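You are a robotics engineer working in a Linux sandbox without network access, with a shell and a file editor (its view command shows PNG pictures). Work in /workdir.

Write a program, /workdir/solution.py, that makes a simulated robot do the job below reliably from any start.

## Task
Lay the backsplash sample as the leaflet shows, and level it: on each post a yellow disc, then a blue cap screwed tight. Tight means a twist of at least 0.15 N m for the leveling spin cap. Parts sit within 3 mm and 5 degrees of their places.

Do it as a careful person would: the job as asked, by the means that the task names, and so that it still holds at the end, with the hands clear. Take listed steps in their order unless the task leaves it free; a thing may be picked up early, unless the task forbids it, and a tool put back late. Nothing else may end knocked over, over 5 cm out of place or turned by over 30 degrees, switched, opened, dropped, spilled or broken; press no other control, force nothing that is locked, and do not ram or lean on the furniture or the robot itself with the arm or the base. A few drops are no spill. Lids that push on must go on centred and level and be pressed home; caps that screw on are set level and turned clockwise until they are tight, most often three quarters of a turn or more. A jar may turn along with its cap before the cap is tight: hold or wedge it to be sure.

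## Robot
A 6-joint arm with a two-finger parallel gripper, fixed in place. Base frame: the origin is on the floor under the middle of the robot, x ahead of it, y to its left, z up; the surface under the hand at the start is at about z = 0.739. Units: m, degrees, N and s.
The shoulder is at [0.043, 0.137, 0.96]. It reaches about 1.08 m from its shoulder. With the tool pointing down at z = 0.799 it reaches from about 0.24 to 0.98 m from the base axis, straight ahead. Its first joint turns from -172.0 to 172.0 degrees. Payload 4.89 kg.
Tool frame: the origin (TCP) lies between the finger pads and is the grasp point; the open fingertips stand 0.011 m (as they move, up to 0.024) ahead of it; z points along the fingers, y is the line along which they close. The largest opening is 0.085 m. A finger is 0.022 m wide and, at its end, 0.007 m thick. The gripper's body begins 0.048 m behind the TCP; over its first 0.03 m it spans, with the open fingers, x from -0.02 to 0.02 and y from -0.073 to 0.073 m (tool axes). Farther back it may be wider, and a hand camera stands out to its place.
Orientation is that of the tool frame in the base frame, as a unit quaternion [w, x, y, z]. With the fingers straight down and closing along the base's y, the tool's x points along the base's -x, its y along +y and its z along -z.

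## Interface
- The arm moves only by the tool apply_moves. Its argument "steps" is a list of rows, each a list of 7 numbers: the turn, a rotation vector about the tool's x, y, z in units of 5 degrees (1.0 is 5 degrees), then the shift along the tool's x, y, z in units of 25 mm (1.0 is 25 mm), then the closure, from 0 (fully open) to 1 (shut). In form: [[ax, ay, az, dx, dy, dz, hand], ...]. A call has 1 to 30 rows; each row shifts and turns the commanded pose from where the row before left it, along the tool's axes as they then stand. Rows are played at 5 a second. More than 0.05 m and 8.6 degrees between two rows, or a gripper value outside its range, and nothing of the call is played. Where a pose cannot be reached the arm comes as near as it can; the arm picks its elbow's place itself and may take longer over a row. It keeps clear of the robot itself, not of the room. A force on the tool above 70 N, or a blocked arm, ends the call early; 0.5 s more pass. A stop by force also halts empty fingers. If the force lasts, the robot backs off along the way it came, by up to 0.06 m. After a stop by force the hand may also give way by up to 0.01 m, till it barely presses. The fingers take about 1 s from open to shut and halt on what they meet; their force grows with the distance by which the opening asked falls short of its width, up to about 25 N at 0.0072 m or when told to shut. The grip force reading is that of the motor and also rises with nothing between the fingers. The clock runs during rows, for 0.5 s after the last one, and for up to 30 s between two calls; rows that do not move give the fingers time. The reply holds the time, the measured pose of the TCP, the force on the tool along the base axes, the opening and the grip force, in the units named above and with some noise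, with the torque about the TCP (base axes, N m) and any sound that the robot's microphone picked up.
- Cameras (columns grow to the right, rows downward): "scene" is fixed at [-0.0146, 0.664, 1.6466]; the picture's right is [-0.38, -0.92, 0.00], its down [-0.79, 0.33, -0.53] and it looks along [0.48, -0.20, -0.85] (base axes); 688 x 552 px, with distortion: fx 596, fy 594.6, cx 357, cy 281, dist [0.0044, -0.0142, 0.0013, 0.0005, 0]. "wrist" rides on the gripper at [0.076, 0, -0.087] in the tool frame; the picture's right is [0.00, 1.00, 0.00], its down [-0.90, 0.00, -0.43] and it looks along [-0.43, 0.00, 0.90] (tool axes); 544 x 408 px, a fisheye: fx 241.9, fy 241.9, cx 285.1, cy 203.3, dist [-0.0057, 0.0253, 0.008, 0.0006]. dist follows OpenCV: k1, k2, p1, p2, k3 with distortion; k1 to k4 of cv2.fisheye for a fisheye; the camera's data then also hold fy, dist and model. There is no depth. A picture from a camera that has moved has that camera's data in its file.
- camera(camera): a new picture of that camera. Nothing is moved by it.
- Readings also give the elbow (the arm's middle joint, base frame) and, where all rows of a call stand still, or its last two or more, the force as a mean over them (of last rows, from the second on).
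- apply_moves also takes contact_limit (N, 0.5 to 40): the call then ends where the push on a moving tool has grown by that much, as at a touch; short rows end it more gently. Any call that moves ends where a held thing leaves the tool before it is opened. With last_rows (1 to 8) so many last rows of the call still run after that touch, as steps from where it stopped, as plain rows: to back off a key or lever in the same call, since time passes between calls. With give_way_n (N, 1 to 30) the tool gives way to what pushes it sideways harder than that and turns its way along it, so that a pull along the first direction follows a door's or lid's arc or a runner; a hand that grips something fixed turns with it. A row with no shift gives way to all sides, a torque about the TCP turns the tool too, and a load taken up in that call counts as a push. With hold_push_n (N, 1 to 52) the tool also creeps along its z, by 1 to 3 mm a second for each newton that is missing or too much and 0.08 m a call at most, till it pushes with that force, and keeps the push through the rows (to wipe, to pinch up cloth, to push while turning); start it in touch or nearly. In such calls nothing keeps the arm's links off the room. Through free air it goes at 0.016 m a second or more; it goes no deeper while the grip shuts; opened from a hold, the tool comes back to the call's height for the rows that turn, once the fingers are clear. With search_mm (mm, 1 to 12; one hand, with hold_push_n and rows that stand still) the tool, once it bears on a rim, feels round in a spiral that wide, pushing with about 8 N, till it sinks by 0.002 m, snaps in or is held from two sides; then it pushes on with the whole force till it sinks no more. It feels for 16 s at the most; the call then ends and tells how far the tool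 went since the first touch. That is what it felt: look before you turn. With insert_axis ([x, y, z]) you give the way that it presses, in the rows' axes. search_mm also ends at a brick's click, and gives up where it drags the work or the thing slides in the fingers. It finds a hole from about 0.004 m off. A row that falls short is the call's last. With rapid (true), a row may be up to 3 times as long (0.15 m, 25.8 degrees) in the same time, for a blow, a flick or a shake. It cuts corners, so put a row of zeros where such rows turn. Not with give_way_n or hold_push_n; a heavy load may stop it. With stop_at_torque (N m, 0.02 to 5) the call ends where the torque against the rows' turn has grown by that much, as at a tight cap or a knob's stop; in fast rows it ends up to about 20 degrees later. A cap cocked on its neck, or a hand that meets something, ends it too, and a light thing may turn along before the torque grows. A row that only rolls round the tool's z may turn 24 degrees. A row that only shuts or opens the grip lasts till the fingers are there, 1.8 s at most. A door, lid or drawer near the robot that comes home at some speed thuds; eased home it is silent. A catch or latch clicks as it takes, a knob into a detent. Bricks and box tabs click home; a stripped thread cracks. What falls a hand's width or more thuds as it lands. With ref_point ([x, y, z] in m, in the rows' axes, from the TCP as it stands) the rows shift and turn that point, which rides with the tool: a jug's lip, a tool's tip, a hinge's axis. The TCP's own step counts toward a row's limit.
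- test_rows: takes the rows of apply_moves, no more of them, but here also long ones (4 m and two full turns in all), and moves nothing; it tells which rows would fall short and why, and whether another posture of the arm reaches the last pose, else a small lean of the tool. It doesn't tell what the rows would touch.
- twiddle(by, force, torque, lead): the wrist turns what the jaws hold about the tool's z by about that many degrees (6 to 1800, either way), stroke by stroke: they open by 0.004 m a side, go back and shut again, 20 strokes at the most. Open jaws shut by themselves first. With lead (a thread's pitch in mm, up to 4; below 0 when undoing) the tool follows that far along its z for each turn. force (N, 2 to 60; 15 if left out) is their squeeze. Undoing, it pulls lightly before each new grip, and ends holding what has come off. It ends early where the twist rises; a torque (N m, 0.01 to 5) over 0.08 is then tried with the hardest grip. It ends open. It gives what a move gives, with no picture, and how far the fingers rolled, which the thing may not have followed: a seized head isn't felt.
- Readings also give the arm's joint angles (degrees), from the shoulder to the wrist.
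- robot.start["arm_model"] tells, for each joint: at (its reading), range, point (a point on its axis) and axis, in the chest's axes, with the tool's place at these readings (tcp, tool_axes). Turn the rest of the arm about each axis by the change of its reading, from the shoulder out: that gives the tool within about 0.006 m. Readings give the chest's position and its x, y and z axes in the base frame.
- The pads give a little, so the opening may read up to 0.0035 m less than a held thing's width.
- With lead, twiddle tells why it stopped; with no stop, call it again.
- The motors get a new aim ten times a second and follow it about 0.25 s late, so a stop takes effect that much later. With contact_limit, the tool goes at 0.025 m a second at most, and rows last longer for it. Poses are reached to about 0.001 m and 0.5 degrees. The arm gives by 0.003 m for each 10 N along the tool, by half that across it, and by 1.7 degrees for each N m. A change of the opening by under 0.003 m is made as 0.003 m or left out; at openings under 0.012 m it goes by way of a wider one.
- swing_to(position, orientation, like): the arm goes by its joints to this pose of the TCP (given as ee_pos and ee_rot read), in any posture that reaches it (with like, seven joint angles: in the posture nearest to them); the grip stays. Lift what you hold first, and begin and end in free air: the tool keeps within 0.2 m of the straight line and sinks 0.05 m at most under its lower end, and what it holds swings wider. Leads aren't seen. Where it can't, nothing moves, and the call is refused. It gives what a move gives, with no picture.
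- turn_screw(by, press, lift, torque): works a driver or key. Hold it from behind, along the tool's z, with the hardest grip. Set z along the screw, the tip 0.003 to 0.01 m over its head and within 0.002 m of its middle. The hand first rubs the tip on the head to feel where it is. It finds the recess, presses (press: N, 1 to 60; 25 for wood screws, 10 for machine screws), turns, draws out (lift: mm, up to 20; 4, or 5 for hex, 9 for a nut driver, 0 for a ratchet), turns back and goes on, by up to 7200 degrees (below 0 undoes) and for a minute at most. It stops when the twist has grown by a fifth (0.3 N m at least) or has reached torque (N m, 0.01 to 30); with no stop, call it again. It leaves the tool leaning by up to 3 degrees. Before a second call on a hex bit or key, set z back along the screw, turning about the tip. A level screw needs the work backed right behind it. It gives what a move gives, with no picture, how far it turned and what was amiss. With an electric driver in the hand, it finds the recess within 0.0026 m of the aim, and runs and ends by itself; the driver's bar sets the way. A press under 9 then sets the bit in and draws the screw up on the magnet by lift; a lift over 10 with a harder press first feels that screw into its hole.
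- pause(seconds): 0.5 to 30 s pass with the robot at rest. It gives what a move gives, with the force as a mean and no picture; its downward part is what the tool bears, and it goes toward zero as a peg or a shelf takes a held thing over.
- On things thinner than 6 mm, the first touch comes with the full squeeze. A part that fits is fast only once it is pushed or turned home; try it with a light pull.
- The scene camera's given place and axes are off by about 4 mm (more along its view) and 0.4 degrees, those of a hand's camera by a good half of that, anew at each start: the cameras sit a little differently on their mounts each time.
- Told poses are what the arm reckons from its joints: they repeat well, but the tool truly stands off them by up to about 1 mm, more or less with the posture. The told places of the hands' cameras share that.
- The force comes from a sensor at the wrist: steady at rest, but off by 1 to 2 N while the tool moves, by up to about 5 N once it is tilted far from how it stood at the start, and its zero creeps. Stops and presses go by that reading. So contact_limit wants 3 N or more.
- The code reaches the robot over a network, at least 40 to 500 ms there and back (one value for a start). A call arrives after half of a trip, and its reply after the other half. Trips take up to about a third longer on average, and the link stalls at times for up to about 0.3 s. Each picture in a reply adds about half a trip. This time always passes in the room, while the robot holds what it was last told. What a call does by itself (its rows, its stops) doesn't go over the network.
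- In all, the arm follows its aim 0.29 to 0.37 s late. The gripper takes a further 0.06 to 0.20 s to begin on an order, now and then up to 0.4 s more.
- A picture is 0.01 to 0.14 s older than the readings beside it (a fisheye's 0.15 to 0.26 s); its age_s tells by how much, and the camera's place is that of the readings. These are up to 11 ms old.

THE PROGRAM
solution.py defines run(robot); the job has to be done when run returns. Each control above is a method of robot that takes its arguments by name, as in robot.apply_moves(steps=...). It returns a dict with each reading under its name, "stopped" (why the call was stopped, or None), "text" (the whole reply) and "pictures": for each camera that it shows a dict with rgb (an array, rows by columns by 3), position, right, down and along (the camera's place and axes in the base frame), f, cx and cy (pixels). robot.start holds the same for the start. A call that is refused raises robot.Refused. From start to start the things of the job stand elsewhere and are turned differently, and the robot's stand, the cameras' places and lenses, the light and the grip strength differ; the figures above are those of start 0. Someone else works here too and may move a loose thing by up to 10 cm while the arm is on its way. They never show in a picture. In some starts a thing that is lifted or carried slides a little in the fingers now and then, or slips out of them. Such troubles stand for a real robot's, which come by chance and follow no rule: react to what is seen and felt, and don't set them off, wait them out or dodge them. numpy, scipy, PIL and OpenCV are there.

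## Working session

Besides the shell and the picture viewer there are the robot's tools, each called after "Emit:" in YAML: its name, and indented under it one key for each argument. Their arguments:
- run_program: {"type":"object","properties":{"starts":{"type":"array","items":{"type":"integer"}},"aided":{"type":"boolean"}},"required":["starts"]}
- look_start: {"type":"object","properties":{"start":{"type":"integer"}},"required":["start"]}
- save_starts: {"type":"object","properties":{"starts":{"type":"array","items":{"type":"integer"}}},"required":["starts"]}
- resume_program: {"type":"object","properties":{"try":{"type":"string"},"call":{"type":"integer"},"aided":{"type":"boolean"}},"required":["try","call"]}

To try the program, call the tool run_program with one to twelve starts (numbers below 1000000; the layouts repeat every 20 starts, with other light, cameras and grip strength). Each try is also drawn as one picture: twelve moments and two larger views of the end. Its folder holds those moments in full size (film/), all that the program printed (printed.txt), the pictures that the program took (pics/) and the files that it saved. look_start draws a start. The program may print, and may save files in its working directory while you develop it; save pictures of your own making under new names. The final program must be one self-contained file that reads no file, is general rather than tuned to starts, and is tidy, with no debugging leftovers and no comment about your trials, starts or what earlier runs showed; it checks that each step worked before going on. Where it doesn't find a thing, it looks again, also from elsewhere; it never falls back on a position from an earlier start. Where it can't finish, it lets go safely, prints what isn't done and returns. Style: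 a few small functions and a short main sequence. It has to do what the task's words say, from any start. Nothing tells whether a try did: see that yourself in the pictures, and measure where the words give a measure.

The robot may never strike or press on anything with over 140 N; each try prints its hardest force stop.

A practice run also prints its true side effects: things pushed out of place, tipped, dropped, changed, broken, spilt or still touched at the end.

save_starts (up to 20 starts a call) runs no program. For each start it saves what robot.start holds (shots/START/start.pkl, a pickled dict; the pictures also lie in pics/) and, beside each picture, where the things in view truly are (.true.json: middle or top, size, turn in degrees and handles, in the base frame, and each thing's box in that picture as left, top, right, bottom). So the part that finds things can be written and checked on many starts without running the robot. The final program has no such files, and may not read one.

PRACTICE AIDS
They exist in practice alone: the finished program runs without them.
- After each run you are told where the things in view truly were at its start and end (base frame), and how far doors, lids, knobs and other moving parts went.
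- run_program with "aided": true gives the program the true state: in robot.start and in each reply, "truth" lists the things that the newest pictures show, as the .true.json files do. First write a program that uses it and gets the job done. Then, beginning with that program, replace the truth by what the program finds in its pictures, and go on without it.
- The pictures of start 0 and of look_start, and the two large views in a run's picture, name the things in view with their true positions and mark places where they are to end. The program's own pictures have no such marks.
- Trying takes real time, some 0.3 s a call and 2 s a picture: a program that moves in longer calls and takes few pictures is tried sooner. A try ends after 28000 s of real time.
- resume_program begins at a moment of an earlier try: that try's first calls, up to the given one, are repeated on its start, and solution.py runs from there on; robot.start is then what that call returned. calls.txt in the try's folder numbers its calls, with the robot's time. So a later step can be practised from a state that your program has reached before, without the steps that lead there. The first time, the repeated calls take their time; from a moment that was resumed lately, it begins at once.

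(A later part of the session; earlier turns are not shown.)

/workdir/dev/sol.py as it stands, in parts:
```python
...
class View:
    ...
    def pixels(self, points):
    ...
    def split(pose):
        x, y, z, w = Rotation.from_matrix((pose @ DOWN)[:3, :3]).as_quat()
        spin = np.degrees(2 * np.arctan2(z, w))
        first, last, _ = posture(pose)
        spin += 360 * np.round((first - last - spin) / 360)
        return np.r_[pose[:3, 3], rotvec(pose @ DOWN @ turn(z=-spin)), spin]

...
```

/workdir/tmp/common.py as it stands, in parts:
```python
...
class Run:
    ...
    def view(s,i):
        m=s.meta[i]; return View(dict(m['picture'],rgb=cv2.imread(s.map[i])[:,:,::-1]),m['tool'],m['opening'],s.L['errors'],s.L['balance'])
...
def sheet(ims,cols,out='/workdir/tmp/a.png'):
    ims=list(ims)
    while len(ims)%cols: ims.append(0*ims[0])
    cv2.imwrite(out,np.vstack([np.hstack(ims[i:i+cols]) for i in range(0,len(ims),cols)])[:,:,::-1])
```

```bash
cd /workdir && cat dev/debug.py dev/e5.py tmp/common.py tmp/show.py; ls runs; cat runs/012_start4/printed.txt | head -150
```

```text
# ================= development logging
import pickle, sys, time, traceback
np.set_printoptions(precision=2, suppress=True, linewidth=220)
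_L = dict(views=[], truth=None, board=None, n=0, clock=0)
_NAMES = {'white tile':'slim white tile','green tile':'slim green tile','half tile':'green half tile','liner':'brown liner tile','disc':'glaze shield disc','cap':'leveling spin cap'}
def _where():
    f=sys._getframe(2); out=[]
    while f and f.f_code.co_name not in ('run',):
        if f.f_code.co_name not in ('call','play','w','<lambda>','<genexpr>','<listcomp>','_look'): out.append(f.f_code.co_name)
        f=f.f_back
    return '/'.join(out[:3][::-1])
def _b(p): return ((inv(_L['board'])@np.r_[p,1])[:3]*1000 if _L['board'] is not None else np.array(p)*1000).round(1)
class _Robot:
    def __init__(s,r): s._r=r; s.start=r.start; s.Refused=r.Refused
    def __getattr__(s,name):
        def w(**k):
            r=getattr(s._r,name)(**k); _L['n']+=1
            if r.get('truth'): _L['truth']=r['truth']
            if 'ee_pos' in r:
                _L['clock']=r['clock']
                extra={a:b for a,b in r.items() if not a.startswith('stopped') and a not in ('stopped','text','clock','ee_pos','ee_rot','contact_force','mean force','ft_torque','opening','finger_force','joint angles','elbow','chest position','chest axes','truth','pictures','stops so far',"joints allow a turn about the tool's z of")}
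                print('  #%d %.0fs'%(_L['n'],r['clock']),_where(),_b(r['ee_pos']),'F',r['contact_force'],'Tz',r['ft_torque'][2],'op',r['opening'],r['finger_force'],'STOP '+r['stopped'].split(';')[0][:110] if r['stopped'] else '',extra or '')
            return r
        return w
def _cmp(kind,pose):
    c=apply(pose,np.array([0,0,-kind.size[2]/2])); s='%s at %s tilt %.1f'%(kind.name,_b(c),tilt(pose))
    T=[t for t in _L['truth'] or [] if t['name']==_NAMES[kind.name]]
    if T:
        t=min(T,key=lambda t:norm(t['centre']-c))
        if norm(t['centre']-c)<.03:
            s+=' ERR %s truetilt %d'%((_b(c)-_b(t['centre'])).round(1),t['tilt'])
            if not kind.hole: s+=' dyaw %.1f'%((np.degrees(np.arctan2(pose[1,0],pose[0,0]))-t['yaw']+45)%90-45)
    return s
def _wrap(name,after):
    f=globals()[name]
    def w(*a,**k):
        r=f(*a,**k); after(r,*a); return r
    globals()[name]=w
_look0=Arm.look
def _look(s):
    v=_look0(s); _L['views'].append(dict(picture={k:x for k,x in v.picture.items() if k!='rgb'},tool=v.tool,opening=v.opening,errors=v.errors,balance=s.balance,truth=_L['truth'],where=_where(),n=_L['n'],kind=_L.get('kind'),fits=[]))
    print('  view',len(_L['views'])-1,_where()); return v
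Arm.look=_look
def _bf(r,view,kind,guesses,*a):
    w=_where()
    if w.endswith('fit_loose'): return
    if _L['views']: _L['views'][-1]['fits'].append((kind.name,guesses[0] if type(guesses) is list else guesses,r.quality,r.pose))
    if r.quality>.45 or not w.endswith('loose'): print('    fit',w.split('/')[-1],'q=%.2f'%r.quality,_cmp(kind,r.pose))
_wrap('best_fit',_bf); _wrap('fit_loose',_bf)
_wrap('match_board',lambda r,*a:print('match',r[0],r[1][:3,3]))
_wrap('fit_board',lambda r,v,*a:print('fit_board q=%.2f'%r.quality,r.pose[:3,3]*1000,rotvec(r.pose),v[0].errors*[1000,1000,1000,1,1,1,1,1]))
_wrap('look_in_hand',lambda r,a,*_:print('    HELD',a.held[:3,3]*1000,'zaxis',np.degrees(np.arcsin(a.held[:2,2])),'yaw %.2f'%np.degrees(np.arcsin(a.held[1,0]))))
_wrap('choose_grasp',lambda r,k,p,*_:print('    GRASP rel %.0f lean %.0f'%(tilt(r@DOWN),tilt(p@r@DOWN)),np.array(posture(p@r))))
def _mb(r,arm): _L['board']=r; _L['errors']=arm.errors; _L['balance']=arm.balance; print('BOARD',r[:3,3]*1000,arm.balance)
_wrap('measure_board',_mb)
_fit0=fit
def fit(job,kind,place,*a):
    if len(job.placed)<_L.get('skip',0): job.placed.append((kind,place)); job.leads[kind.name]=[p for p in job.leads[kind.name] if job.may_be_loose(kind,p)]; return
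    _L['kind']=kind.name; print('=== PART',len(job.placed),kind.name,_b(place[:3,3]),'call',_L['n']); r=_fit0(job,kind,place,*a); print('=== DONE',_cmp(kind,place)); return r
_run0=run
def run(robot):
    t=time.time()
    try: _run0(_Robot(robot))
    except Exception: print('CRASH',traceback.format_exc())
    finally:
        pickle.dump(_L,open('log.pkl','wb')); print(' '*2500+'real %.0f s cpu %.0f'%(time.time()-t,time.process_time()))
def tighten(job,place):
    arm=job.arm
    def cap():
        arm.look(); t=min([t for t in _L['truth'] if 'cap' in t['name']],key=lambda t:norm(t['centre']-place[:3,3])); print('CAP',_b(t['centre']),t['yaw'],t['tilt'],'j6',arm.reading['joint angles'][6],{k:v for k,v in t.items() if k not in('name','centre','size','yaw','tilt','box','foot_top_z')})
    def wind():
        tool=shift(*place[:2,3],arm.pose[2,3])@DOWN
        tool=tool@turn(z=-166-posture(tool)[1]); arm.settle(tool); arm.grip(0)
    def roll(rows,**k):
        r=arm.call('apply_moves',steps=[[0,0,deg/5,0,0,dz/25,arm.closure] for deg,dz in rows]+[[0]*6+[arm.closure]]*2,**k); print('    j6',r['joint angles'][6]); return r
    for i in range(4):
        wind(); roll(([(23.9,0)]*2+[(7,.457)])*6,stop_at_torque=.12); cap(); arm.grip(.037)
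    wind(); cap()
    for i in range(26):
        r=roll([(6,.05 if i<10 else 0)]*2)
        if i%2: cap()
        if abs(r['ft_torque'][2])>1.3: break
    cap(); arm.grip(.04); cap(); arm.grip(0)
    for i in range(6): roll([(-2,0)])
    cap()
def _run0(robot):
    arm=Arm(robot); job=Job(arm,measure_board(arm))
    for i in (0,2,9,13):
        kind,place,ss=LEAFLET[i]; fit(job,kind,job.board@place,ss)
import sys,time,pickle; sys.path.insert(0,'/workdir/dev')
from sol import *
np.set_printoptions(precision=2, suppress=True, linewidth=220)
def V(l,**k):
    r=l['last']; T=shift(*r['ee_pos']); T[:3,:3]=Rotation.from_quat(np.roll(r['ee_rot'],-1)).as_matrix()
    return View(l['pictures']['wrist'],T,r['opening'],**k)
N={'white tile':'slim white tile','green tile':'slim green tile','half tile':'green half tile','liner':'brown liner tile','disc':'glaze shield disc','cap':'leveling spin cap'}
def calib():
    L=pickle.load(open('runs/003_start0/log.pkl','rb'))
    vs=[V(L[i]) for i in (0,3,6,1,9,12,15)]
    sc,B=match_board(vs[0],shift(.55,.35,.76),.28)
    f=fit_board(vs,fit_board(vs[:1],B).pose)
    return f.pose,dict(errors=vs[0].errors,balance=white_balance(vs[0],f.pose))
import glob,json
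KINDS={k.name:k for k in (WHITE,GREEN,HALF,LINER,DISC,CAP)}
class Run:
    def __init__(s,n):
        s.dir=glob.glob('/workdir/runs/%03d_*'%int(n))[0]; s.L=pickle.load(open(s.dir+'/log.pkl','rb')); s.B=s.L['board']
        s.meta=s.L['views']; s.files=sorted(glob.glob(s.dir+'/pics/*_wrist.png'),key=lambda f:int(f.split('/')[-1].split('_')[0]))
        s.pos=np.array([json.load(open(f[:-3]+'json'))['position'] for f in s.files])
        s.map=[]; j=0
        for m in s.meta:
            while norm(s.pos[j]-m['picture']['position'])>1e-6: j+=1
            s.map.append(s.files[j]); j+=1
    def view(s,i):
        m=s.meta[i]; return View(dict(m['picture'],rgb=cv2.imread(s.map[i])[:,:,::-1]),m['tool'],m['opening'],s.L['errors'],s.L['balance'])
def paint(v,fits=(),S=2,mask=False):
    im=v.rgb*(.6+.4*v.clear[...,None])+40*(1-v.clear[...,None]) if mask else v.rgb
    im=cv2.resize(np.clip(im,0,255).astype(np.uint8),None,fx=S,fy=S,interpolation=cv2.INTER_CUBIC)
    for kind,pose in fits:
        for u in v.pixels(apply(pose,outline(v,kind,pose)[0])): cv2.circle(im,np.round(u*S+(S-1)/2).astype(int),1,(255,0,255),-1)
    return im
def sheet(ims,cols,out='/workdir/tmp/a.png'):
    ims=list(ims)
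    while len(ims)%cols: ims.append(0*ims[0])
    cv2.imwrite(out,np.vstack([np.hstack(ims[i:i+cols]) for i in range(0,len(ims),cols)])[:,:,::-1])
from common import *
# show.py scale cols [crop=..] [fits] run:view ...
S,cols=float(sys.argv[1]),int(sys.argv[2]); crop=None; ims=[]; R={}; fits=False
for a in sys.argv[3:]:
    if a.startswith('crop='): crop=[int(int(v)*S) for v in a[5:].split(',')]; continue
    if a=='fits': fits=True; continue
    r,ii=a.split(':'); r=R.setdefault(r,None) or Run(r)
    for i in map(int,ii.split(',')):
        F=[(KINDS[f[0]],f[3]) for f in r.meta[i]['fits'] if f[2]>.45 and fits]
        im=paint(r.view(i),F,S)
        if crop: im=im[crop[1]:crop[3],crop[0]:crop[2]].copy()
        cv2.putText(im,'%s:%d'%(a.split(':')[0],i),(3,14),0,.5,(255,255,0),1); ims.append(im)
sheet(ims,cols)
002_start0
003_start0
004_start0
005_start0
008_start0
009_start0
010_start0
011_start0
012_start4
012_start9
  view 0 _run0/measure_board/glimpse_board
match 0.43385544 [0.6  0.44 0.76]
  #3 6s measure_board/glimpse_board/move [618.9 422.5 961.4] F [0.0, -0.3, 0.0] Tz 0.0 op 0.0852 0.1  
  view 1 _run0/measure_board/glimpse_board
match 0.36003312 [0.6  0.43 0.76]
fit_board q=0.96 [604.23 431.18 761.95] [  0.     0.   -48.81] [-0.    0.01  0.05 -0.34  0.14  0.05  0.07  2.75]
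fit_board q=0.55 [584.86 412.21 762.31] [  0.    0.  131.1] [ 0.09 -0.02  0.04 -0.22 -0.65 -0.2  -0.01  1.01]
  #5 9s _run0/measure_board/move [663.  363.7 847.5] F [0.5, 0.7, -0.1] Tz 0.0 op 0.0852 0.0  
  #6 10s _run0/measure_board [663.  363.8 847.3] F [0.8, 0.9, -0.2] Tz 0.0 op 0.0852 0.1  
  view 2 _run0/measure_board
  #8 13s _run0/measure_board/move [624.2 408.1 847.5] F [0.2, -0.4, 0.5] Tz -0.01 op 0.0852 0.1  
  #9 14s _run0/measure_board [624.2 408.1 847.5] F [0.5, -0.7, 0.3] Tz -0.01 op 0.0852 0.0  
  view 3 _run0/measure_board
  #11 16s _run0/measure_board/move [584.5 454.3 846.5] F [0.4, 0.3, 0.8] Tz -0.01 op 0.0852 0.1  
  #12 18s _run0/measure_board [584.5 454.2 846.4] F [0.1, 0.2, 0.6] Tz 0.0 op 0.0852 0.0  
  view 4 _run0/measure_board
  #14 22s _run0/measure_board/move [601.4 494.6 846.8] F [-0.1, -1.0, 0.4] Tz -0.01 op 0.0852 0.0  
  #15 23s _run0/measure_board [601.4 494.5 846.9] F [0.0, -0.8, 0.0] Tz -0.02 op 0.0852 0.1  
  view 5 _run0/measure_board
  #17 26s _run0/measure_board/move [622.1 379.8 846.4] F [-0.4, -0.6, 0.7] Tz 0.05 op 0.0852 0.2  
  #18 27s _run0/measure_board [622.1 379.9 846.4] F [-0.1, -1.0, 1.3] Tz 0.07 op 0.0852 0.1  
  view 6 _run0/measure_board
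  #20 32s _run0/measure_board/move [570.8 469.5 846.6] F [0.4, -0.7, 0.3] Tz 0.01 op 0.0852 0.0  
  #21 33s _run0/measure_board [570.9 469.4 846.7] F [0.2, -0.9, 0.6] Tz 0.0 op 0.0852 0.0  
  view 7 _run0/measure_board
fit_board q=0.96 [603.64 428.43 766.39] [  0.     0.   -48.64] [-2.14  1.4  -3.43  0.   -0.38 -0.24 -2.14 -0.27]
BOARD [603.64 428.43 766.39] [0.97 0.96 1.08]
  #23 37s __init__/look_at/move [-346.1   56.6  170.5] F [1.0, -0.5, -0.4] Tz 0.0 op 0.0852 0.0  
  view 8 _run0/__init__/look_at
    fit loose q=0.98 white tile at [-280.4   78.1    1.6] tilt 0.0 ERR [ 0.4 -0.4  1. ] truetilt 0 dyaw 0.3
    fit loose q=0.98 white tile at [-280.5  -82.3    1.3] tilt 0.0 ERR [ 0.  -0.6  0.7] truetilt 0 dyaw 0.3
    fit loose q=0.90 green tile at [-279.8   -2.2    2.7] tilt 0.0 ERR [ 0.8 -0.6  2.1] truetilt 0 dyaw 0.3
    fit loose q=0.93 liner at [-278.8  147.2   -2.1] tilt 16.0 ERR [ 1.9  3.6 -5.7] truetilt 0 dyaw -0.2
    fit loose q=0.74 liner at [-280.4  192.     2.3] tilt 0.0 ERR [-0.1 -2.  -1.3] truetilt 0 dyaw 0.6
    fit loose q=0.55 disc at [-402.2  152.7    6.6] tilt 0.0 ERR [ 2.7 -5.7  9. ] truetilt 0
    fit loose q=0.80 disc at [-403.1  -65.     6.7] tilt 12.0 ERR [2.4 1.2 9.1] truetilt 0
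    fit loose q=0.76 disc at [-400.7    7.2   13.2] tilt 12.2 ERR [ 4.5 -1.  15.6] truetilt 0
  #25 46s __init__/look_at/move [369.8  34.7 169.7] F [0.2, 0.3, -0.1] Tz 0.0 op 0.0852 0.0  
  view 9 _run0/__init__/look_at
    fit loose q=0.98 white tile at [279.8  -2.4   2.8] tilt 0.0 ERR [-0.1 -0.3  2.2] truetilt 0 dyaw 0.3
    fit loose q=0.99 white tile at [279.7 -82.    2.3] tilt 0.0 ERR [ 0.5 -0.5  1.7] truetilt 0 dyaw 0.3
    fit loose q=0.99 white tile at [279.8 -82.1   1.8] tilt 0.7 ERR [ 0.6 -0.6  1.2] truetilt 0 dyaw 0.2
    fit loose q=0.49 green tile at [282.3  82.6  -9.8] tilt 0.0
    fit loose q=0.59 green tile at [286.7 160.   -1.3] tilt 0.0
    fit loose q=0.96 half tile at [248.6  78.8  -0.7] tilt 0.0 ERR [-0.6  0.6 -1.3] truetilt 0 dyaw 0.4
    fit loose q=0.97 half tile at [247.7 160.8  -2.5] tilt 0.0 ERR [-1.4  2.6 -3.1] truetilt 0 dyaw 0.6
    fit loose q=0.92 cap at [340.6  97.9  -2.8] tilt 0.0 ERR [-0.2  0.5 -1.4] truetilt 0
    fit loose q=0.91 cap at [ 389.7 -169.4  -19.3] tilt 0.0 ERR [ 0.9 -3.5 -5.9] truetilt 0
    fit loose q=0.96 cap at [436.8 221.3 -11.9] tilt 30.0
    fit loose q=0.88 cap at [348.8 188.9  -8.4] tilt 0.0 ERR [ 0.   5.2 -7. ] truetilt 0
=== PART 0 white tile [-76.5 -64.5  10. ] call 26
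    GRASP rel 0 lean 0 [ 51.93 100.66   0.55]
  #27 54s pick/approach/move [-280.2  -83.    68.8] F [0.3, -0.5, 0.3] Tz 0.0 op 0.0643 0.1  
  view 10 fit/pick/approach
    fit loose q=0.98 white tile at [-280.2  -82.1    2. ] tilt 0.0 ERR [ 0.3 -0.4  1.4] truetilt 0 dyaw 0.3
    fit loose q=0.98 white tile at [-280.2  -82.1    2.2] tilt 0.3 ERR [ 0.3 -0.4  1.6] truetilt 0 dyaw 0.4
    GRASP rel 0 lean 0 [ 51.9  100.55   0.55]
  #29 57s fit/pick/move [-279.2  -81.9   71.9] F [0.0, 0.1, 0.4] Tz 0.0 op 0.0612 0.1  
  #30 59s pick/settle/move [-280.8  -82.    33.7] F [-0.3, -0.1, 1.1] Tz 0.01 op 0.0612 0.1  
  #31 61s fit/pick/feel [-280.2  -82.3   19.8] F [-0.5, 0.0, 0.5] Tz 0.01 op 0.0612 0.1  
  #32 63s fit/pick/move [-280.2  -82.4   22.3] F [0.1, 0.0, 0.3] Tz 0.0 op 0.0612 0.1  
  #33 65s fit/pick/grip [-280.3  -82.4   22.4] F [-0.4, -0.1, 0.4] Tz -0.03 op 0.0499 34.2  
  #34 67s clear_out/rise/move [-280.4  -82.3   82.5] F [0.1, -0.3, -1.8] Tz -0.01 op 0.0499 34.4  
  view 11 fit/pick/look_in_hand
    fit look_in_hand q=0.96 white tile at [-280.6  -82.7   61.9] tilt 0.2 ERR [-0.2  0.4  1.3] truetilt 0 dyaw 0.3
    HELD [ 0.07 -0.34 15.64] zaxis [0.41 0.03] yaw 0.05
  #36 69s fit/lay_tile/move [-76.1 -67.6  82.9] F [0.4, 0.4, -1.2] Tz -0.01 op 0.0499 34.3  
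  #37 73s fit/lay_tile/feel [-76.7 -67.5  44.7] F [0.4, 0.2, -0.7] Tz 0.0 op 0.0499 34.0  
  view 12 fit/lay_tile/look_in_hand
    fit look_in_hand q=0.92 white tile at [-76.2 -67.7  23.8] tilt 0.3 ERR [ 1.1 -0.4  0.2] truetilt 0 dyaw 0.3
    HELD [-0.43 -0.31 15.87] zaxis [0.24 0.04] yaw 0.03
  #39 75s lay_tile/settle/move [-77.4 -63.6  39. ] F [-0.5, -1.3, -1.0] Tz 0.0 op 0.0499 34.4  
  #40 76s lay_tile/settle/move [-77.3 -63.6  39. ] F [-0.8, -1.2, -1.0] Tz 0.0 op 0.0499 33.5  
  #41 78s lay_tile/settle/move [-76.8 -64.7  38.3] F [0.2, -0.9, -0.9] Tz 0.0 op 0.0499 34.3  
  #42 79s lay_tile/settle/move [-76.7 -64.5  39. ] F [0.5, 0.1, -0.9] Tz 0.0 op 0.0499 34.5  
  #43 81s fit/lay_tile/feel [-76.8 -64.4  31.7] F [0.0, -0.1, -1.3] Tz 0.0 op 0.0499 34.2  
  #44 83s lay_tile/release/grip [-76.8 -64.3  31.4] F [-0.1, -0.1, 0.0] Tz 0.0 op 0.0571 0.0  
  #45 84s press_tile/rise/move [-76.4 -64.1  49.7] F [0.3, 0.2, -0.4] Tz -0.01 op 0.0571 0.1  
  #46 86s fit/press_tile/move [-76.5 -64.2  49.7] F [0.7, 0.5, -1.0] Tz -0.01 op 0.0305 0.1  
  #47 89s fit/press_tile/feel [-76.6 -63.9  33.2] F [0.5, -0.2, 1.2] Tz 0.0 op 0.0305 0.2 STOP stopped in row 11: the force on the tool changed by as much as was asked 
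  #48 90s clear_out/rise/move [-76.8 -64.   82.2] F [0.5, -0.6, 0.1] Tz -0.02 op 0.0305 0.1  
  view 13 _run0/fit/fit
=== DONE white tile at [-76.5 -64.5   5. ] tilt 0.0 ERR [1.  0.  0.4] truetilt 0 dyaw 0.4
=== PART 1 half tile [-114.7  -11.5   10. ] call 49
    GRASP rel 0 lean 0 [ 12.07 -29.38   0.71]
  #50 95s pick/approach/move [248.6  78.8  63.9] F [-0.5, 0.0, -0.2] Tz 0.0 op 0.0852 0.0  
  view 14 fit/pick/approach
    fit loose q=0.92 half tile at [250.   78.7   0.3] tilt 0.0 ERR [ 0.8  0.5 -0.3] truetilt 0 dyaw 0.4
    fit loose q=0.94 half tile at [249.7 159.    0.7] tilt 0.0 ERR [0.6 0.8 0.1] truetilt 0 dyaw 0.4
    GRASP rel 0 lean 0 [ 11.98 -29.47   0.71]
  #52 97s fit/pick/move [249.9  78.9  65. ] F [0.2, 0.4, 0.1] Tz 0.0 op 0.0852 0.0  
  #53 99s pick/settle/move [250.   79.   27.3] F [0.2, 0.2, 0.4] Tz 0.01 op 0.0852 0.1  
  #54 101s fit/pick/feel [249.7  78.8  10.2] F [0.3, 0.2, 1.1] Tz 0.01 op 0.0852 0.1  
  #55 102s fit/pick/move [249.8  78.8  14.6] F [-0.3, 0.0, 0.2] Tz -0.01 op 0.0852 0.1  
  #56 105s fit/pick/grip [249.9  78.7  14.8] F [0.2, -0.1, -0.4] Tz -0.01 op 0.0737 33.8  
  #57 107s clear_out/rise/move [249.8  78.8  82.2] F [1.1, 0.3, -0.7] Tz -0.01 op 0.0737 33.7  
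  view 15 fit/pick/look_in_hand
    fit look_in_hand q=0.69 half tile at [250.1  78.5  67.9] tilt 0.3 ERR [ 0.9  0.3 -0.7] truetilt 0 dyaw 0.4
    fit look_in_hand q=0.71 half tile at [250.1  78.3  68.2] tilt 0.8 ERR [ 0.9  0.1 -0.4] truetilt 0 dyaw 0.3
    HELD [ 0.24 -0.28  9.3 ] zaxis [-0.2  0. ] yaw -0.07
  #59 111s fit/lay_tile/move [-115.2   -8.    81.5] F [0.2, 0.0, -0.3] Tz -0.01 op 0.0737 34.3  
  #60 114s fit/lay_tile/feel [-115.2   -7.5   38.5] F [0.3, 0.0, -0.2] Tz 0.0 op 0.0737 33.3  
  view 16 fit/lay_tile/look_in_hand
    fit look_in_hand q=0.86 half tile at [-115.1   -7.4   24.4] tilt 0.2 ERR [ 0.7  0.7 -0.2] truetilt 0 dyaw 0.2
    HELD [-0.   -0.18  9.16] zaxis [-0.31 -0.03] yaw -0.13
  #62 116s lay_tile/settle/move [-115.3  -11.4   32.3] F [0.4, 0.0, 0.0] Tz 0.01 op 0.0737 34.2  
  #63 118s fit/lay_tile/feel [-114.5  -11.6   25.4] F [0.1, 1.0, -0.2] Tz 0.0 op 0.0737 34.4  
  #64 120s lay_tile/release/grip [-114.5  -11.6   25.4] F [-0.2, 0.1, 0.3] Tz 0.01 op 0.0804 0.0  
  #65 122s press_tile/rise/move [-115.3  -11.6   46.7] F [0.4, 0.0, -0.6] Tz -0.02 op 0.0804 0.1  
  #66 123s fit/press_tile/move [-115.2  -11.6   46.5] F [0.9, -0.1, 0.0] Tz -0.02 op 0.0535 0.0  
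  #67 126s fit/press_tile/feel [-114.3  -11.4   30. ] F [-0.4, -0.8, 4.8] Tz 0.04 op 0.0535 0.1  
  #68 128s clear_out/rise/move [-114.3  -11.6   82.1] F [0.2, -0.5, -0.2] Tz -0.02 op 0.0535 0.1  
  view 17 _run0/fit/fit
=== DONE half tile at [-114.7  -11.5    5. ] tilt 0.0 ERR [0.2 0.1 0.4] truetilt 0 dyaw 0.4
=== PART 2 disc [-114.7  -38.    14. ] call 69
    GRASP rel 0 lean 12 [ 60.92 -13.38   0.74]
  #70 132s pick/approach/move [-405.6   12.8   79.3] F [-0.4, 0.6, 0.2] Tz -0.01 op 0.0535 0.1  
  view 18 fit/pick/approach
    fit loose q=0.77 disc at [-404.9    7.7    2.5] tilt 3.5 ERR [ 0.3 -0.5  4.9] truetilt 0
    fit loose q=0.83 disc at [-403.6  -65.8    5.9] tilt 13.1 ERR [1.9 0.4 8.3] truetilt 0
    GRASP rel 0 lean 4 [ 60.36 -29.12   0.7 ]
  #72 134s clear_out/rise/move [-405.3   12.6   81.9] F [0.7, -0.5, 0.3] Tz -0.06 op 0.0535 0.1  
  #73 137s pick/approach/move [-406.9    9.    69. ] F [0.5, 0.4, 0.2] Tz 0.0 op 0.0535 0.0  
  view 19 fit/pick/approach
    fit loose q=0.60 disc at [-402.8    6.3    6.3] tilt 5.3 ERR [ 2.4 -1.9  8.7] truetilt 0
    fit loose q=0.82 disc at [-403.8  -65.9    3.7] tilt 6.6 ERR [1.7 0.3 6.1] truetilt 0
    GRASP rel 0 lean 5 [ 60.84 -28.64   0.7 ]
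  #75 139s fit/pick/move [-405.7    8.2   72.6] F [-0.3, 0.5, -0.4] Tz -0.01 op 0.0535 0.0  
  #76 141s pick/settle/move [-405.5    7.5   36.1] F [0.4, -0.3, 0.9] Tz -0.01 op 0.0535 0.0  
  #77 143s fit/pick/feel [-403.5    7.6   21. ] F [-0.5, -0.5, 0.8] Tz 0.01 op 0.0535 0.0  
  #78 144s fit/pick/move [-403.4    7.7   23.1] F [-0.6, -0.4, -0.2] Tz 0.0 op 0.0535 0.1  
  #79 147s fit/pick/grip [-404.     7.5   24.5] F [-1.1, -0.1, 3.8] Tz -0.01 op 0.0 28.0  
  #80 149s fit/pick/grip [-404.5    7.7   22.9] F [0.5, 0.3, 0.2] Tz -0.01 op 0.0547 0.0  
Trying again: the fingers missed a disc
  #81 151s clear_out/rise/move [-403.6    7.4   82.1] F [0.4, 0.2, -0.3] Tz -0.03 op 0.0547 0.1  
  #82 153s search/look_at/move [-422.8   42.8  169.9] F [0.1, -0.6, -0.3] Tz 0.0 op 0.0852 0.0  
  view 20 approach/search/look_at
    fit loose q=0.74 disc at [-404.5  150.7    8.7] tilt 4.4 ERR [ 0.4 -7.7 11.1] truetilt 0
    fit loose q=0.78 disc at [-404.4   77.6   11.8] tilt 8.3 ERR [ 1.4 -5.7 14.2] truetilt 0
    fit loose q=0.90 disc at [-397.7   13.4    5.5] tilt 21.4 ERR [ 1.6 -1.5  7.9] truetilt 0
    fit loose q=0.80 disc at [-405.   -64.6   11.1] tilt 20.2 ERR [ 0.5  1.6 13.5] truetilt 0
    GRASP rel 0 lean 21 [55.18 -2.94  0.6 ]
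  #84 156s pick/approach/move [-387.3    4.8   69.1] F [0.1, -0.6, 0.6] Tz 0.03 op 0.0545 0.0  
  view 21 fit/pick/approach
    fit loose q=0.58 disc at [-397.4   13.3    0.4] tilt 0.0 ERR [ 1.9 -1.6  2.8] truetilt 0
    fit loose q=0.61 disc at [-397.4   13.3    0.4] tilt 0.0 ERR [ 1.9 -1.6  2.8] truetilt 0
    fit loose q=0.51 disc at [-403.1  -67.3    1.2] tilt 0.0 ERR [ 2.4 -1.1  3.6] truetilt 0
    fit loose q=0.82 disc at [-402.5   78.4    2. ] tilt 0.0 ERR [ 3.3 -4.9  4.4] truetilt 0
    GRASP rel 0 lean 0 [59.17 29.17  0.68]
  #86 159s clear_out/rise/move [-387.3    4.6   82.2] F [-0.6, -0.2, 0.1] Tz -0.02 op 0.0545 0.0  
```

```bash
cd /workdir && python3 - <<'E'
import re
s=open('tmp/common.py').read()
s=s.replace("""s.dir=glob.glob('/workdir/runs/%03d_*'%int(n))[0];""","""n=str(n); a,b=(n.split('.')+['*'])[:2]; s.dir=glob.glob('/workdir/runs/%03d_start%s'%(int(a),b))[0];""")
open('tmp/common.py','w').write(s)
E
python3 tmp/show.py 1.5 2 fits 12.4:18,19,20,21; sed -n 150,200p runs/012_start4/printed.txt | cut -c1-200; cat tmp/ev.py tmp/ev2.py tmp/t2.py
```

```text
  #86 159s clear_out/rise/move [-387.3    4.6   82.2] F [-0.6, -0.2, 0.1] Tz -0.02 op 0.0545 0.0  
  #87 162s pick/approach/move [-397.2   13.8   67.3] F [-0.1, -0.3, 1.0] Tz 0.01 op 0.0545 0.2  
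  view 22 fit/pick/approach
    fit loose q=0.89 disc at [-398.7   14.2    0.4] tilt 0.0 ERR [ 0.6 -0.7  2.8] truetilt 0
    fit loose q=0.94 disc at [-405.   -66.9    2.9] tilt 7.7 ERR [ 0.5 -0.7  5.3] truetilt 0
    fit loose q=0.55 disc at [-405.4   78.4    3.5] tilt 2.7 ERR [ 0.4 -4.9  5.9] truetilt 0
    fit loose q=0.55 disc at [-405.1  157.1    1.7] tilt 17.6 ERR [-0.2 -1.3  4.1] truetilt 0
    GRASP rel 0 lean 0 [59.24 29.24  0.69]
  #89 164s fit/pick/move [-399.2   14.4   66.4] F [0.4, -0.3, 0.7] Tz -0.01 op 0.0511 0.0  
  #90 166s pick/settle/move [-398.8   14.1   30.7] F [0.2, -0.6, 0.5] Tz 0.0 op 0.0511 0.1  
  #91 168s fit/pick/feel [-398.4   13.9   15.5] F [-0.2, 0.2, 0.3] Tz 0.01 op 0.0511 0.0  
  #92 169s fit/pick/move [-398.4   14.    16.9] F [-0.4, -0.2, 0.3] Tz 0.0 op 0.0511 0.1  
  #93 171s fit/pick/grip [-398.9   14.2   17.3] F [0.6, 0.7, 0.2] Tz 0.0 op 0.0391 34.1  
  #94 173s clear_out/rise/move [-398.9   13.9   82.7] F [-0.1, 0.2, -0.2] Tz -0.02 op 0.0391 34.0  
  view 23 fit/pick/look_in_hand
    fit look_in_hand q=0.76 disc at [-398.6   13.8   65.4] tilt 0.1 ERR [ 0.  -1.9  1.8] truetilt 0
    fit look_in_hand q=0.81 disc at [-398.3   14.7   63.9] tilt 0.4 ERR [ 0.3 -1.   0.3] truetilt 0
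    HELD [ 0.11 -0.32 15.33] zaxis [-0.38 -0.02] yaw 0.00
  #96 176s fit/thread/move [-114.6  -38.    82.9] F [-0.1, -0.1, -0.1] Tz -0.01 op 0.0391 34.4  
  view 24 fit/thread/look_in_hand
    fit look_in_hand q=0.43 disc at [-114.4  -38.3   65.4] tilt 0.4 ERR [ 1.  -1.9  1.8] truetilt 0
    fit look_in_hand q=0.79 disc at [-114.4  -35.9   62.7] tilt 0.4 ERR [ 1.   0.5 -0.9] truetilt 0
    HELD [-1.93 -0.06 18.19] zaxis [-0.21 -0.06] yaw 0.00
  #98 179s thread/settle/move [-115.2  -40.    64.4] F [1.0, -0.2, 0.7] Tz 0.01 op 0.0391 34.1  
  #99 183s fit/thread/feel [-115.5  -39.6   33.9] F [0.8, -0.1, 0.7] Tz 0.0 op 0.0391 34.5  
  #100 185s thread/release/grip [-115.5  -39.6   33.9] F [0.7, -0.1, 0.7] Tz 0.0 op 0.0492 0.1  
  #101 187s clear_out/rise/move [-115.3  -39.3   82.2] F [0.8, -0.4, -0.6] Tz -0.02 op 0.0492 0.0  
  view 25 _run0/fit/fit
=== DONE disc at [-114.7  -38.    12. ] tilt 0.0 ERR [ 0.7 -0.1  0.4] truetilt 0
=== PART 3 cap [-114.7  -38.    36. ] call 102
    GRASP rel 0 lean 0 [ 7.4  37.4   0.77]
  #103 191s pick/approach/move [340.8  97.   68.9] F [0.8, -0.3, 0.7] Tz 0.0 op 0.0461 0.0  
  view 26 fit/pick/approach
    fit loose q=0.92 cap at [341.1  97.   -1.2] tilt 0.0 ERR [ 0.3 -0.4  0.2] truetilt 0
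    fit loose q=0.77 cap at [ 392.4 -173.   -16.8] tilt 0.0 ERR [ 3.6 -7.1 -3.4] truetilt 0
    GRASP rel 0 lean 0 [ 7.34 37.34  0.77]
  #105 194s fit/pick/move [340.9  97.   70.8] F [0.2, 0.0, 0.0] Tz -0.01 op 0.0461 0.0  
  #106 196s pick/settle/move [340.8  97.   39.2] F [0.2, 0.4, 1.2] Tz 0.01 op 0.0461 0.0  
  #107 198s fit/pick/feel [340.9  97.   18.5] F [0.4, 0.4, 0.2] Tz 0.01 op 0.0461 0.0  
  #108 199s fit/pick/move [340.9  97.   20.8] F [-0.1, 0.0, -0.1] Tz 0.0 op 0.0461 0.1  
  #109 202s fit/pick/grip [340.9  97.   20.7] F [0.5, -0.3, 0.4] Tz 0.0 op 0.0269 34.5  
  #110 204s clear_out/rise/move [340.7  96.9  82. ] F [0.2, -0.5, -0.5] Tz -0.02 op 0.0269 35.4  
  view 27 fit/pick/look_in_hand
    fit look_in_hand q=0.92 cap at [341.5  97.   60. ] tilt 0.1 ERR [ 0.7 -0.4 -0.6] truetilt 0
    HELD [-0.75 -0.15 11.02] zaxis [-0.28  0.01] yaw -0.00
  #112 208s fit/thread/move [-115.   -38.5   84.8] F [0.7, 0.0, 0.0] Tz -0.01 op 0.0269 34.6  
  view 28 fit/thread/look_in_hand
    fit look_in_hand q=0.84 cap at [-114.4  -38.6   62.5] tilt 0.2 ERR [ 0.2 -0.1 -0.1] truetilt 0
    HELD [ 0.11 -0.59 11.36] zaxis [-0.33  0.04] yaw -0.00
  #114 210s thread/settle/move [-115.3  -38.1   75.2] F [-0.1, -0.7, 0.6] Tz 0.01 op 0.0269 34.4  
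  #115 213s fit/thread/feel [-115.3  -38.1   58.7] F [0.4, 0.4, 1.0] Tz 0.0 op 0.0269 35.2 STOP stopped in row 11: the force on the tool changed by as much as was asked 
from common import *
import sol
from collections import defaultdict
def cases(r):
    for i,m in enumerate(r.meta):
        if not m['kind'] or not m['truth']: continue
        w=m['where'].split('/')[-1]
        if w=='look_in_hand': continue
        v=None
        for kind in KINDS.values():
            for T in m['truth']:
                if T['name']!=N[kind.name] or T['tilt']>2: continue
                P=shift(*T['centre'])@turn(z=T['yaw']+(90 if kind is HALF else 0))@shift(z=kind.size[2]/2)
                b=(inv(r.B)@P)[:3,3]; onb=abs(b[0])<.16 and abs(b[1])<.1
                d=apart(P,m['tool'])
                if onb: ph='placed' if d<.01 and w=='fit' else None
                else: ph='hover' if d<.03 and w=='approach' else 'far' if d<.15 and w in('search','look_at') else None
                if ph: v=v or r.view(i); yield i,v,kind,P,ph
from ev import *
# measure edge offsets (mm) with z pinned to truth
C=[c for n in sys.argv[1:] for c in cases(Run(n))]
S=defaultdict(list); PIN=Leeway(4,(5,5,.01,.01,.01,5),0)
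for i,v,kind,P,ph in C:
    if ph=='placed': continue
    f=fit_part(v,kind,P,PIN); pts,out=outline(v,kind,f.pose); px=v.pixels(apply(f.pose,pts)); d=(v.pixels(apply(f.pose,pts+1e-4*out))-px)*10; n=unit(d)
    off,st=peaks_across(v.rgb@np.float32(kind.tint),px,n,3,1); mm=off/norm(d,axis=1); ok=v.shows(px)&(st>3)
    r=norm(pts[:,:2],axis=1)
    G={'hole':r<.008,'body':(r>.008)&(r<.015),'rim':r>.015} if kind.hole else {'x':abs(out[:,0])>abs(out[:,1]),'y':abs(out[:,0])<abs(out[:,1])}
    for g,m in G.items():
        if (m&ok).sum()>3: S[kind.name,g,ph].append((np.mean(np.clip(mm[m&ok],-2,2)),np.median(st[m&ok])))
for k in sorted(S): print(k,len(S[k]),np.mean(S[k],0),np.std(S[k],0))
from common import *
import sol
def fakejob(r):
    j=Job.__new__(Job); j.board=r.B; j.placed=[]; return j
f0=sol.fit_loose
def f(v,k,g):
    s=f0(v,k,g)
    if s.quality>.4: print('   fit %.2f'%s.quality,(inv(r.B)@s.pose@shift(z=-k.size[2]/2))[:3,3]*1000,(inv(r.B)@s.pose)[:3,2])
    return s
sol.fit_loose=f
kind=KINDS[sys.argv[1]]
for a in sys.argv[2:]:
    n,ii=a.split(':'); r=Run(n); j=fakejob(r)
    for i in map(int,ii.split(',')):
        v=r.view(i); t=time.time(); P=j.loose(v,kind,v.tool,.6); print(i,len(P),'%.1fs'%(time.time()-t),[(apply(inv(r.B),np.array(t['centre']))*1000).round() for t in r.meta[i]['truth'] or [] if t['name']==N[kind.name]])
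```

View /workdir/tmp/a.png

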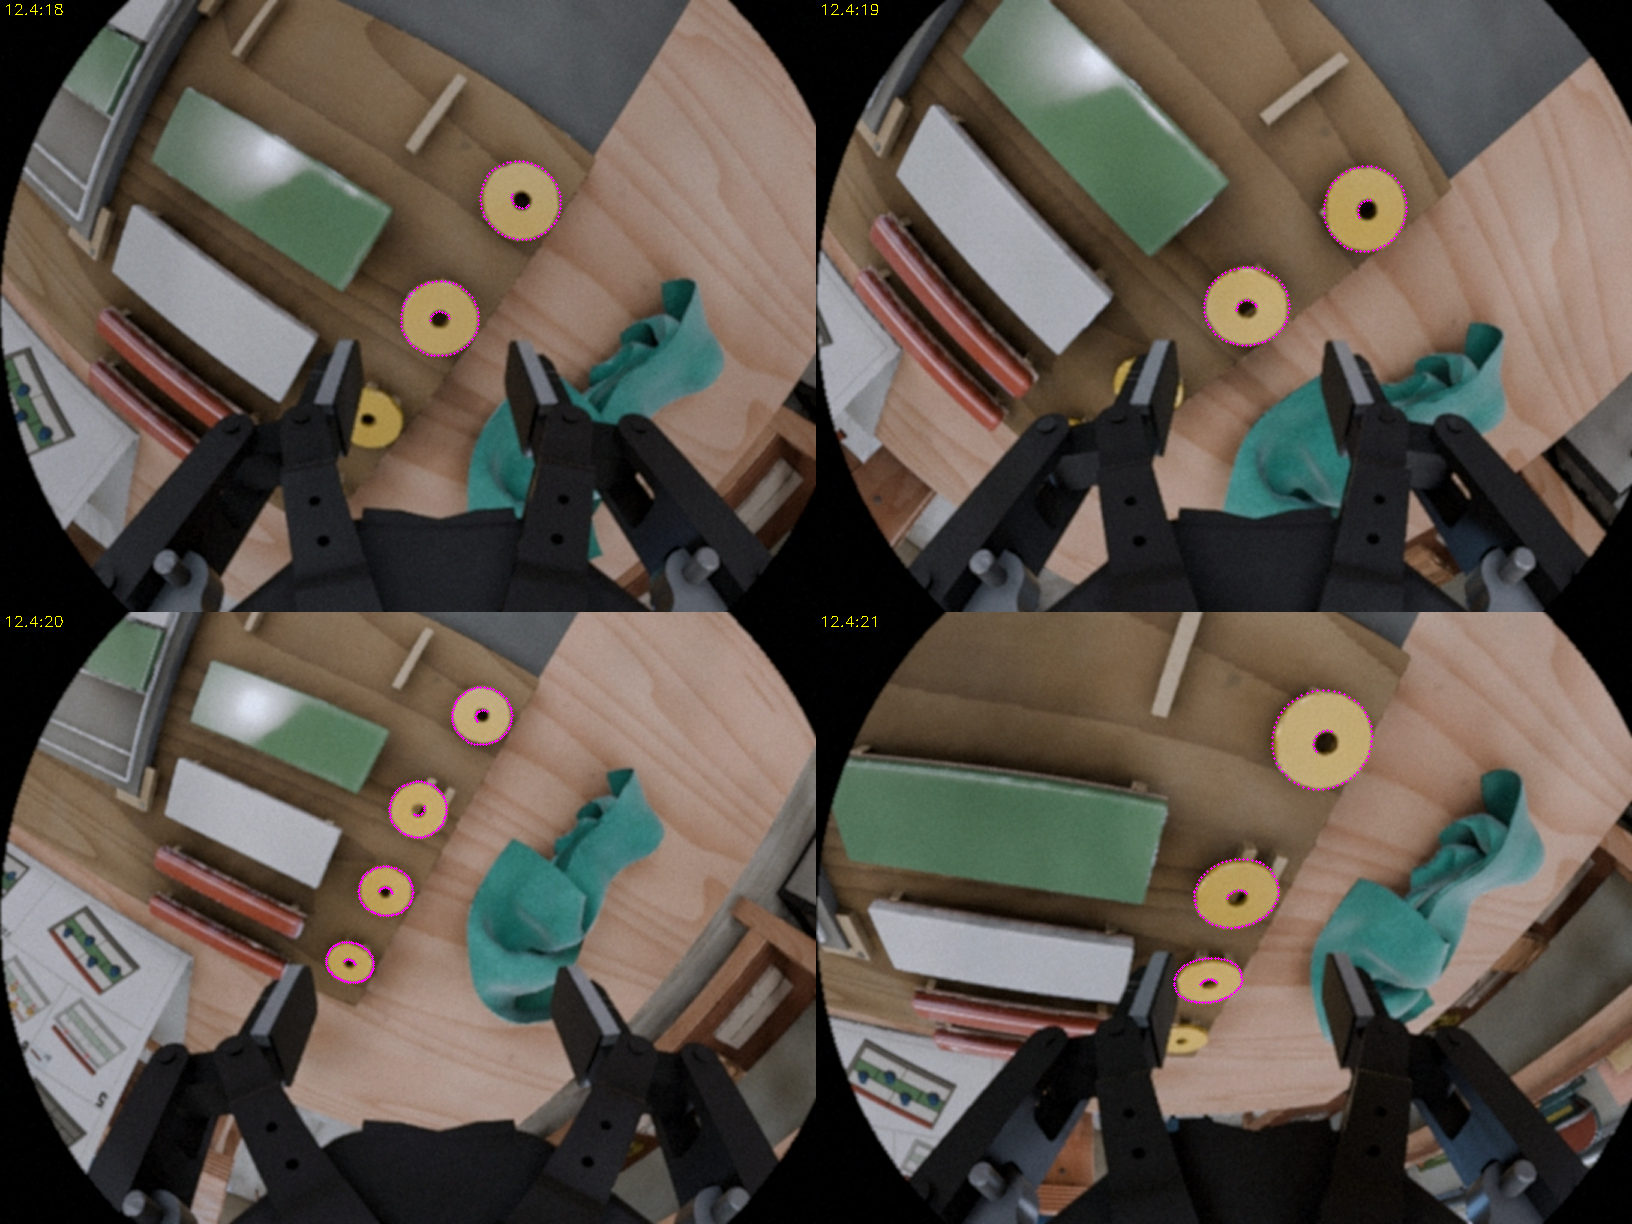

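```bash
cd /workdir && cat > tmp/z1.py <<'E'
from common import *
ims=[]
for n,i in [('12.4',18),('12.4',19),('12.4',24),('12.9',18),('12.9',20),('10',20)]:
    r=Run(n)
    idx=[j for j,m in enumerate(r.meta) if m['kind']=='disc' and m['fits'] and j>=i][0]
    v=r.view(idx); f=r.meta[idx]['fits'][0]; c=v.pixels(f[3][:3,3]).astype(int)
    crop=v.rgb[c[1]-45:c[1]+45,c[0]-45:c[0]+45]
    def g(t):
        a=crop@np.float32(t); a=(a-a.min())/np.ptp(a)*255; return np.dstack([a]*3)
    for a in (crop,g((0,1,-1)),g((.3,.6,.1)),g((.5,.8,-.8))):
        ims.append(cv2.resize(np.clip(a,0,255).astype(np.uint8),None,fx=3,fy=3,interpolation=cv2.INTER_NEAREST))
sheet(ims,8)
E
python3 tmp/z1.py
```

```text
(no output)
```

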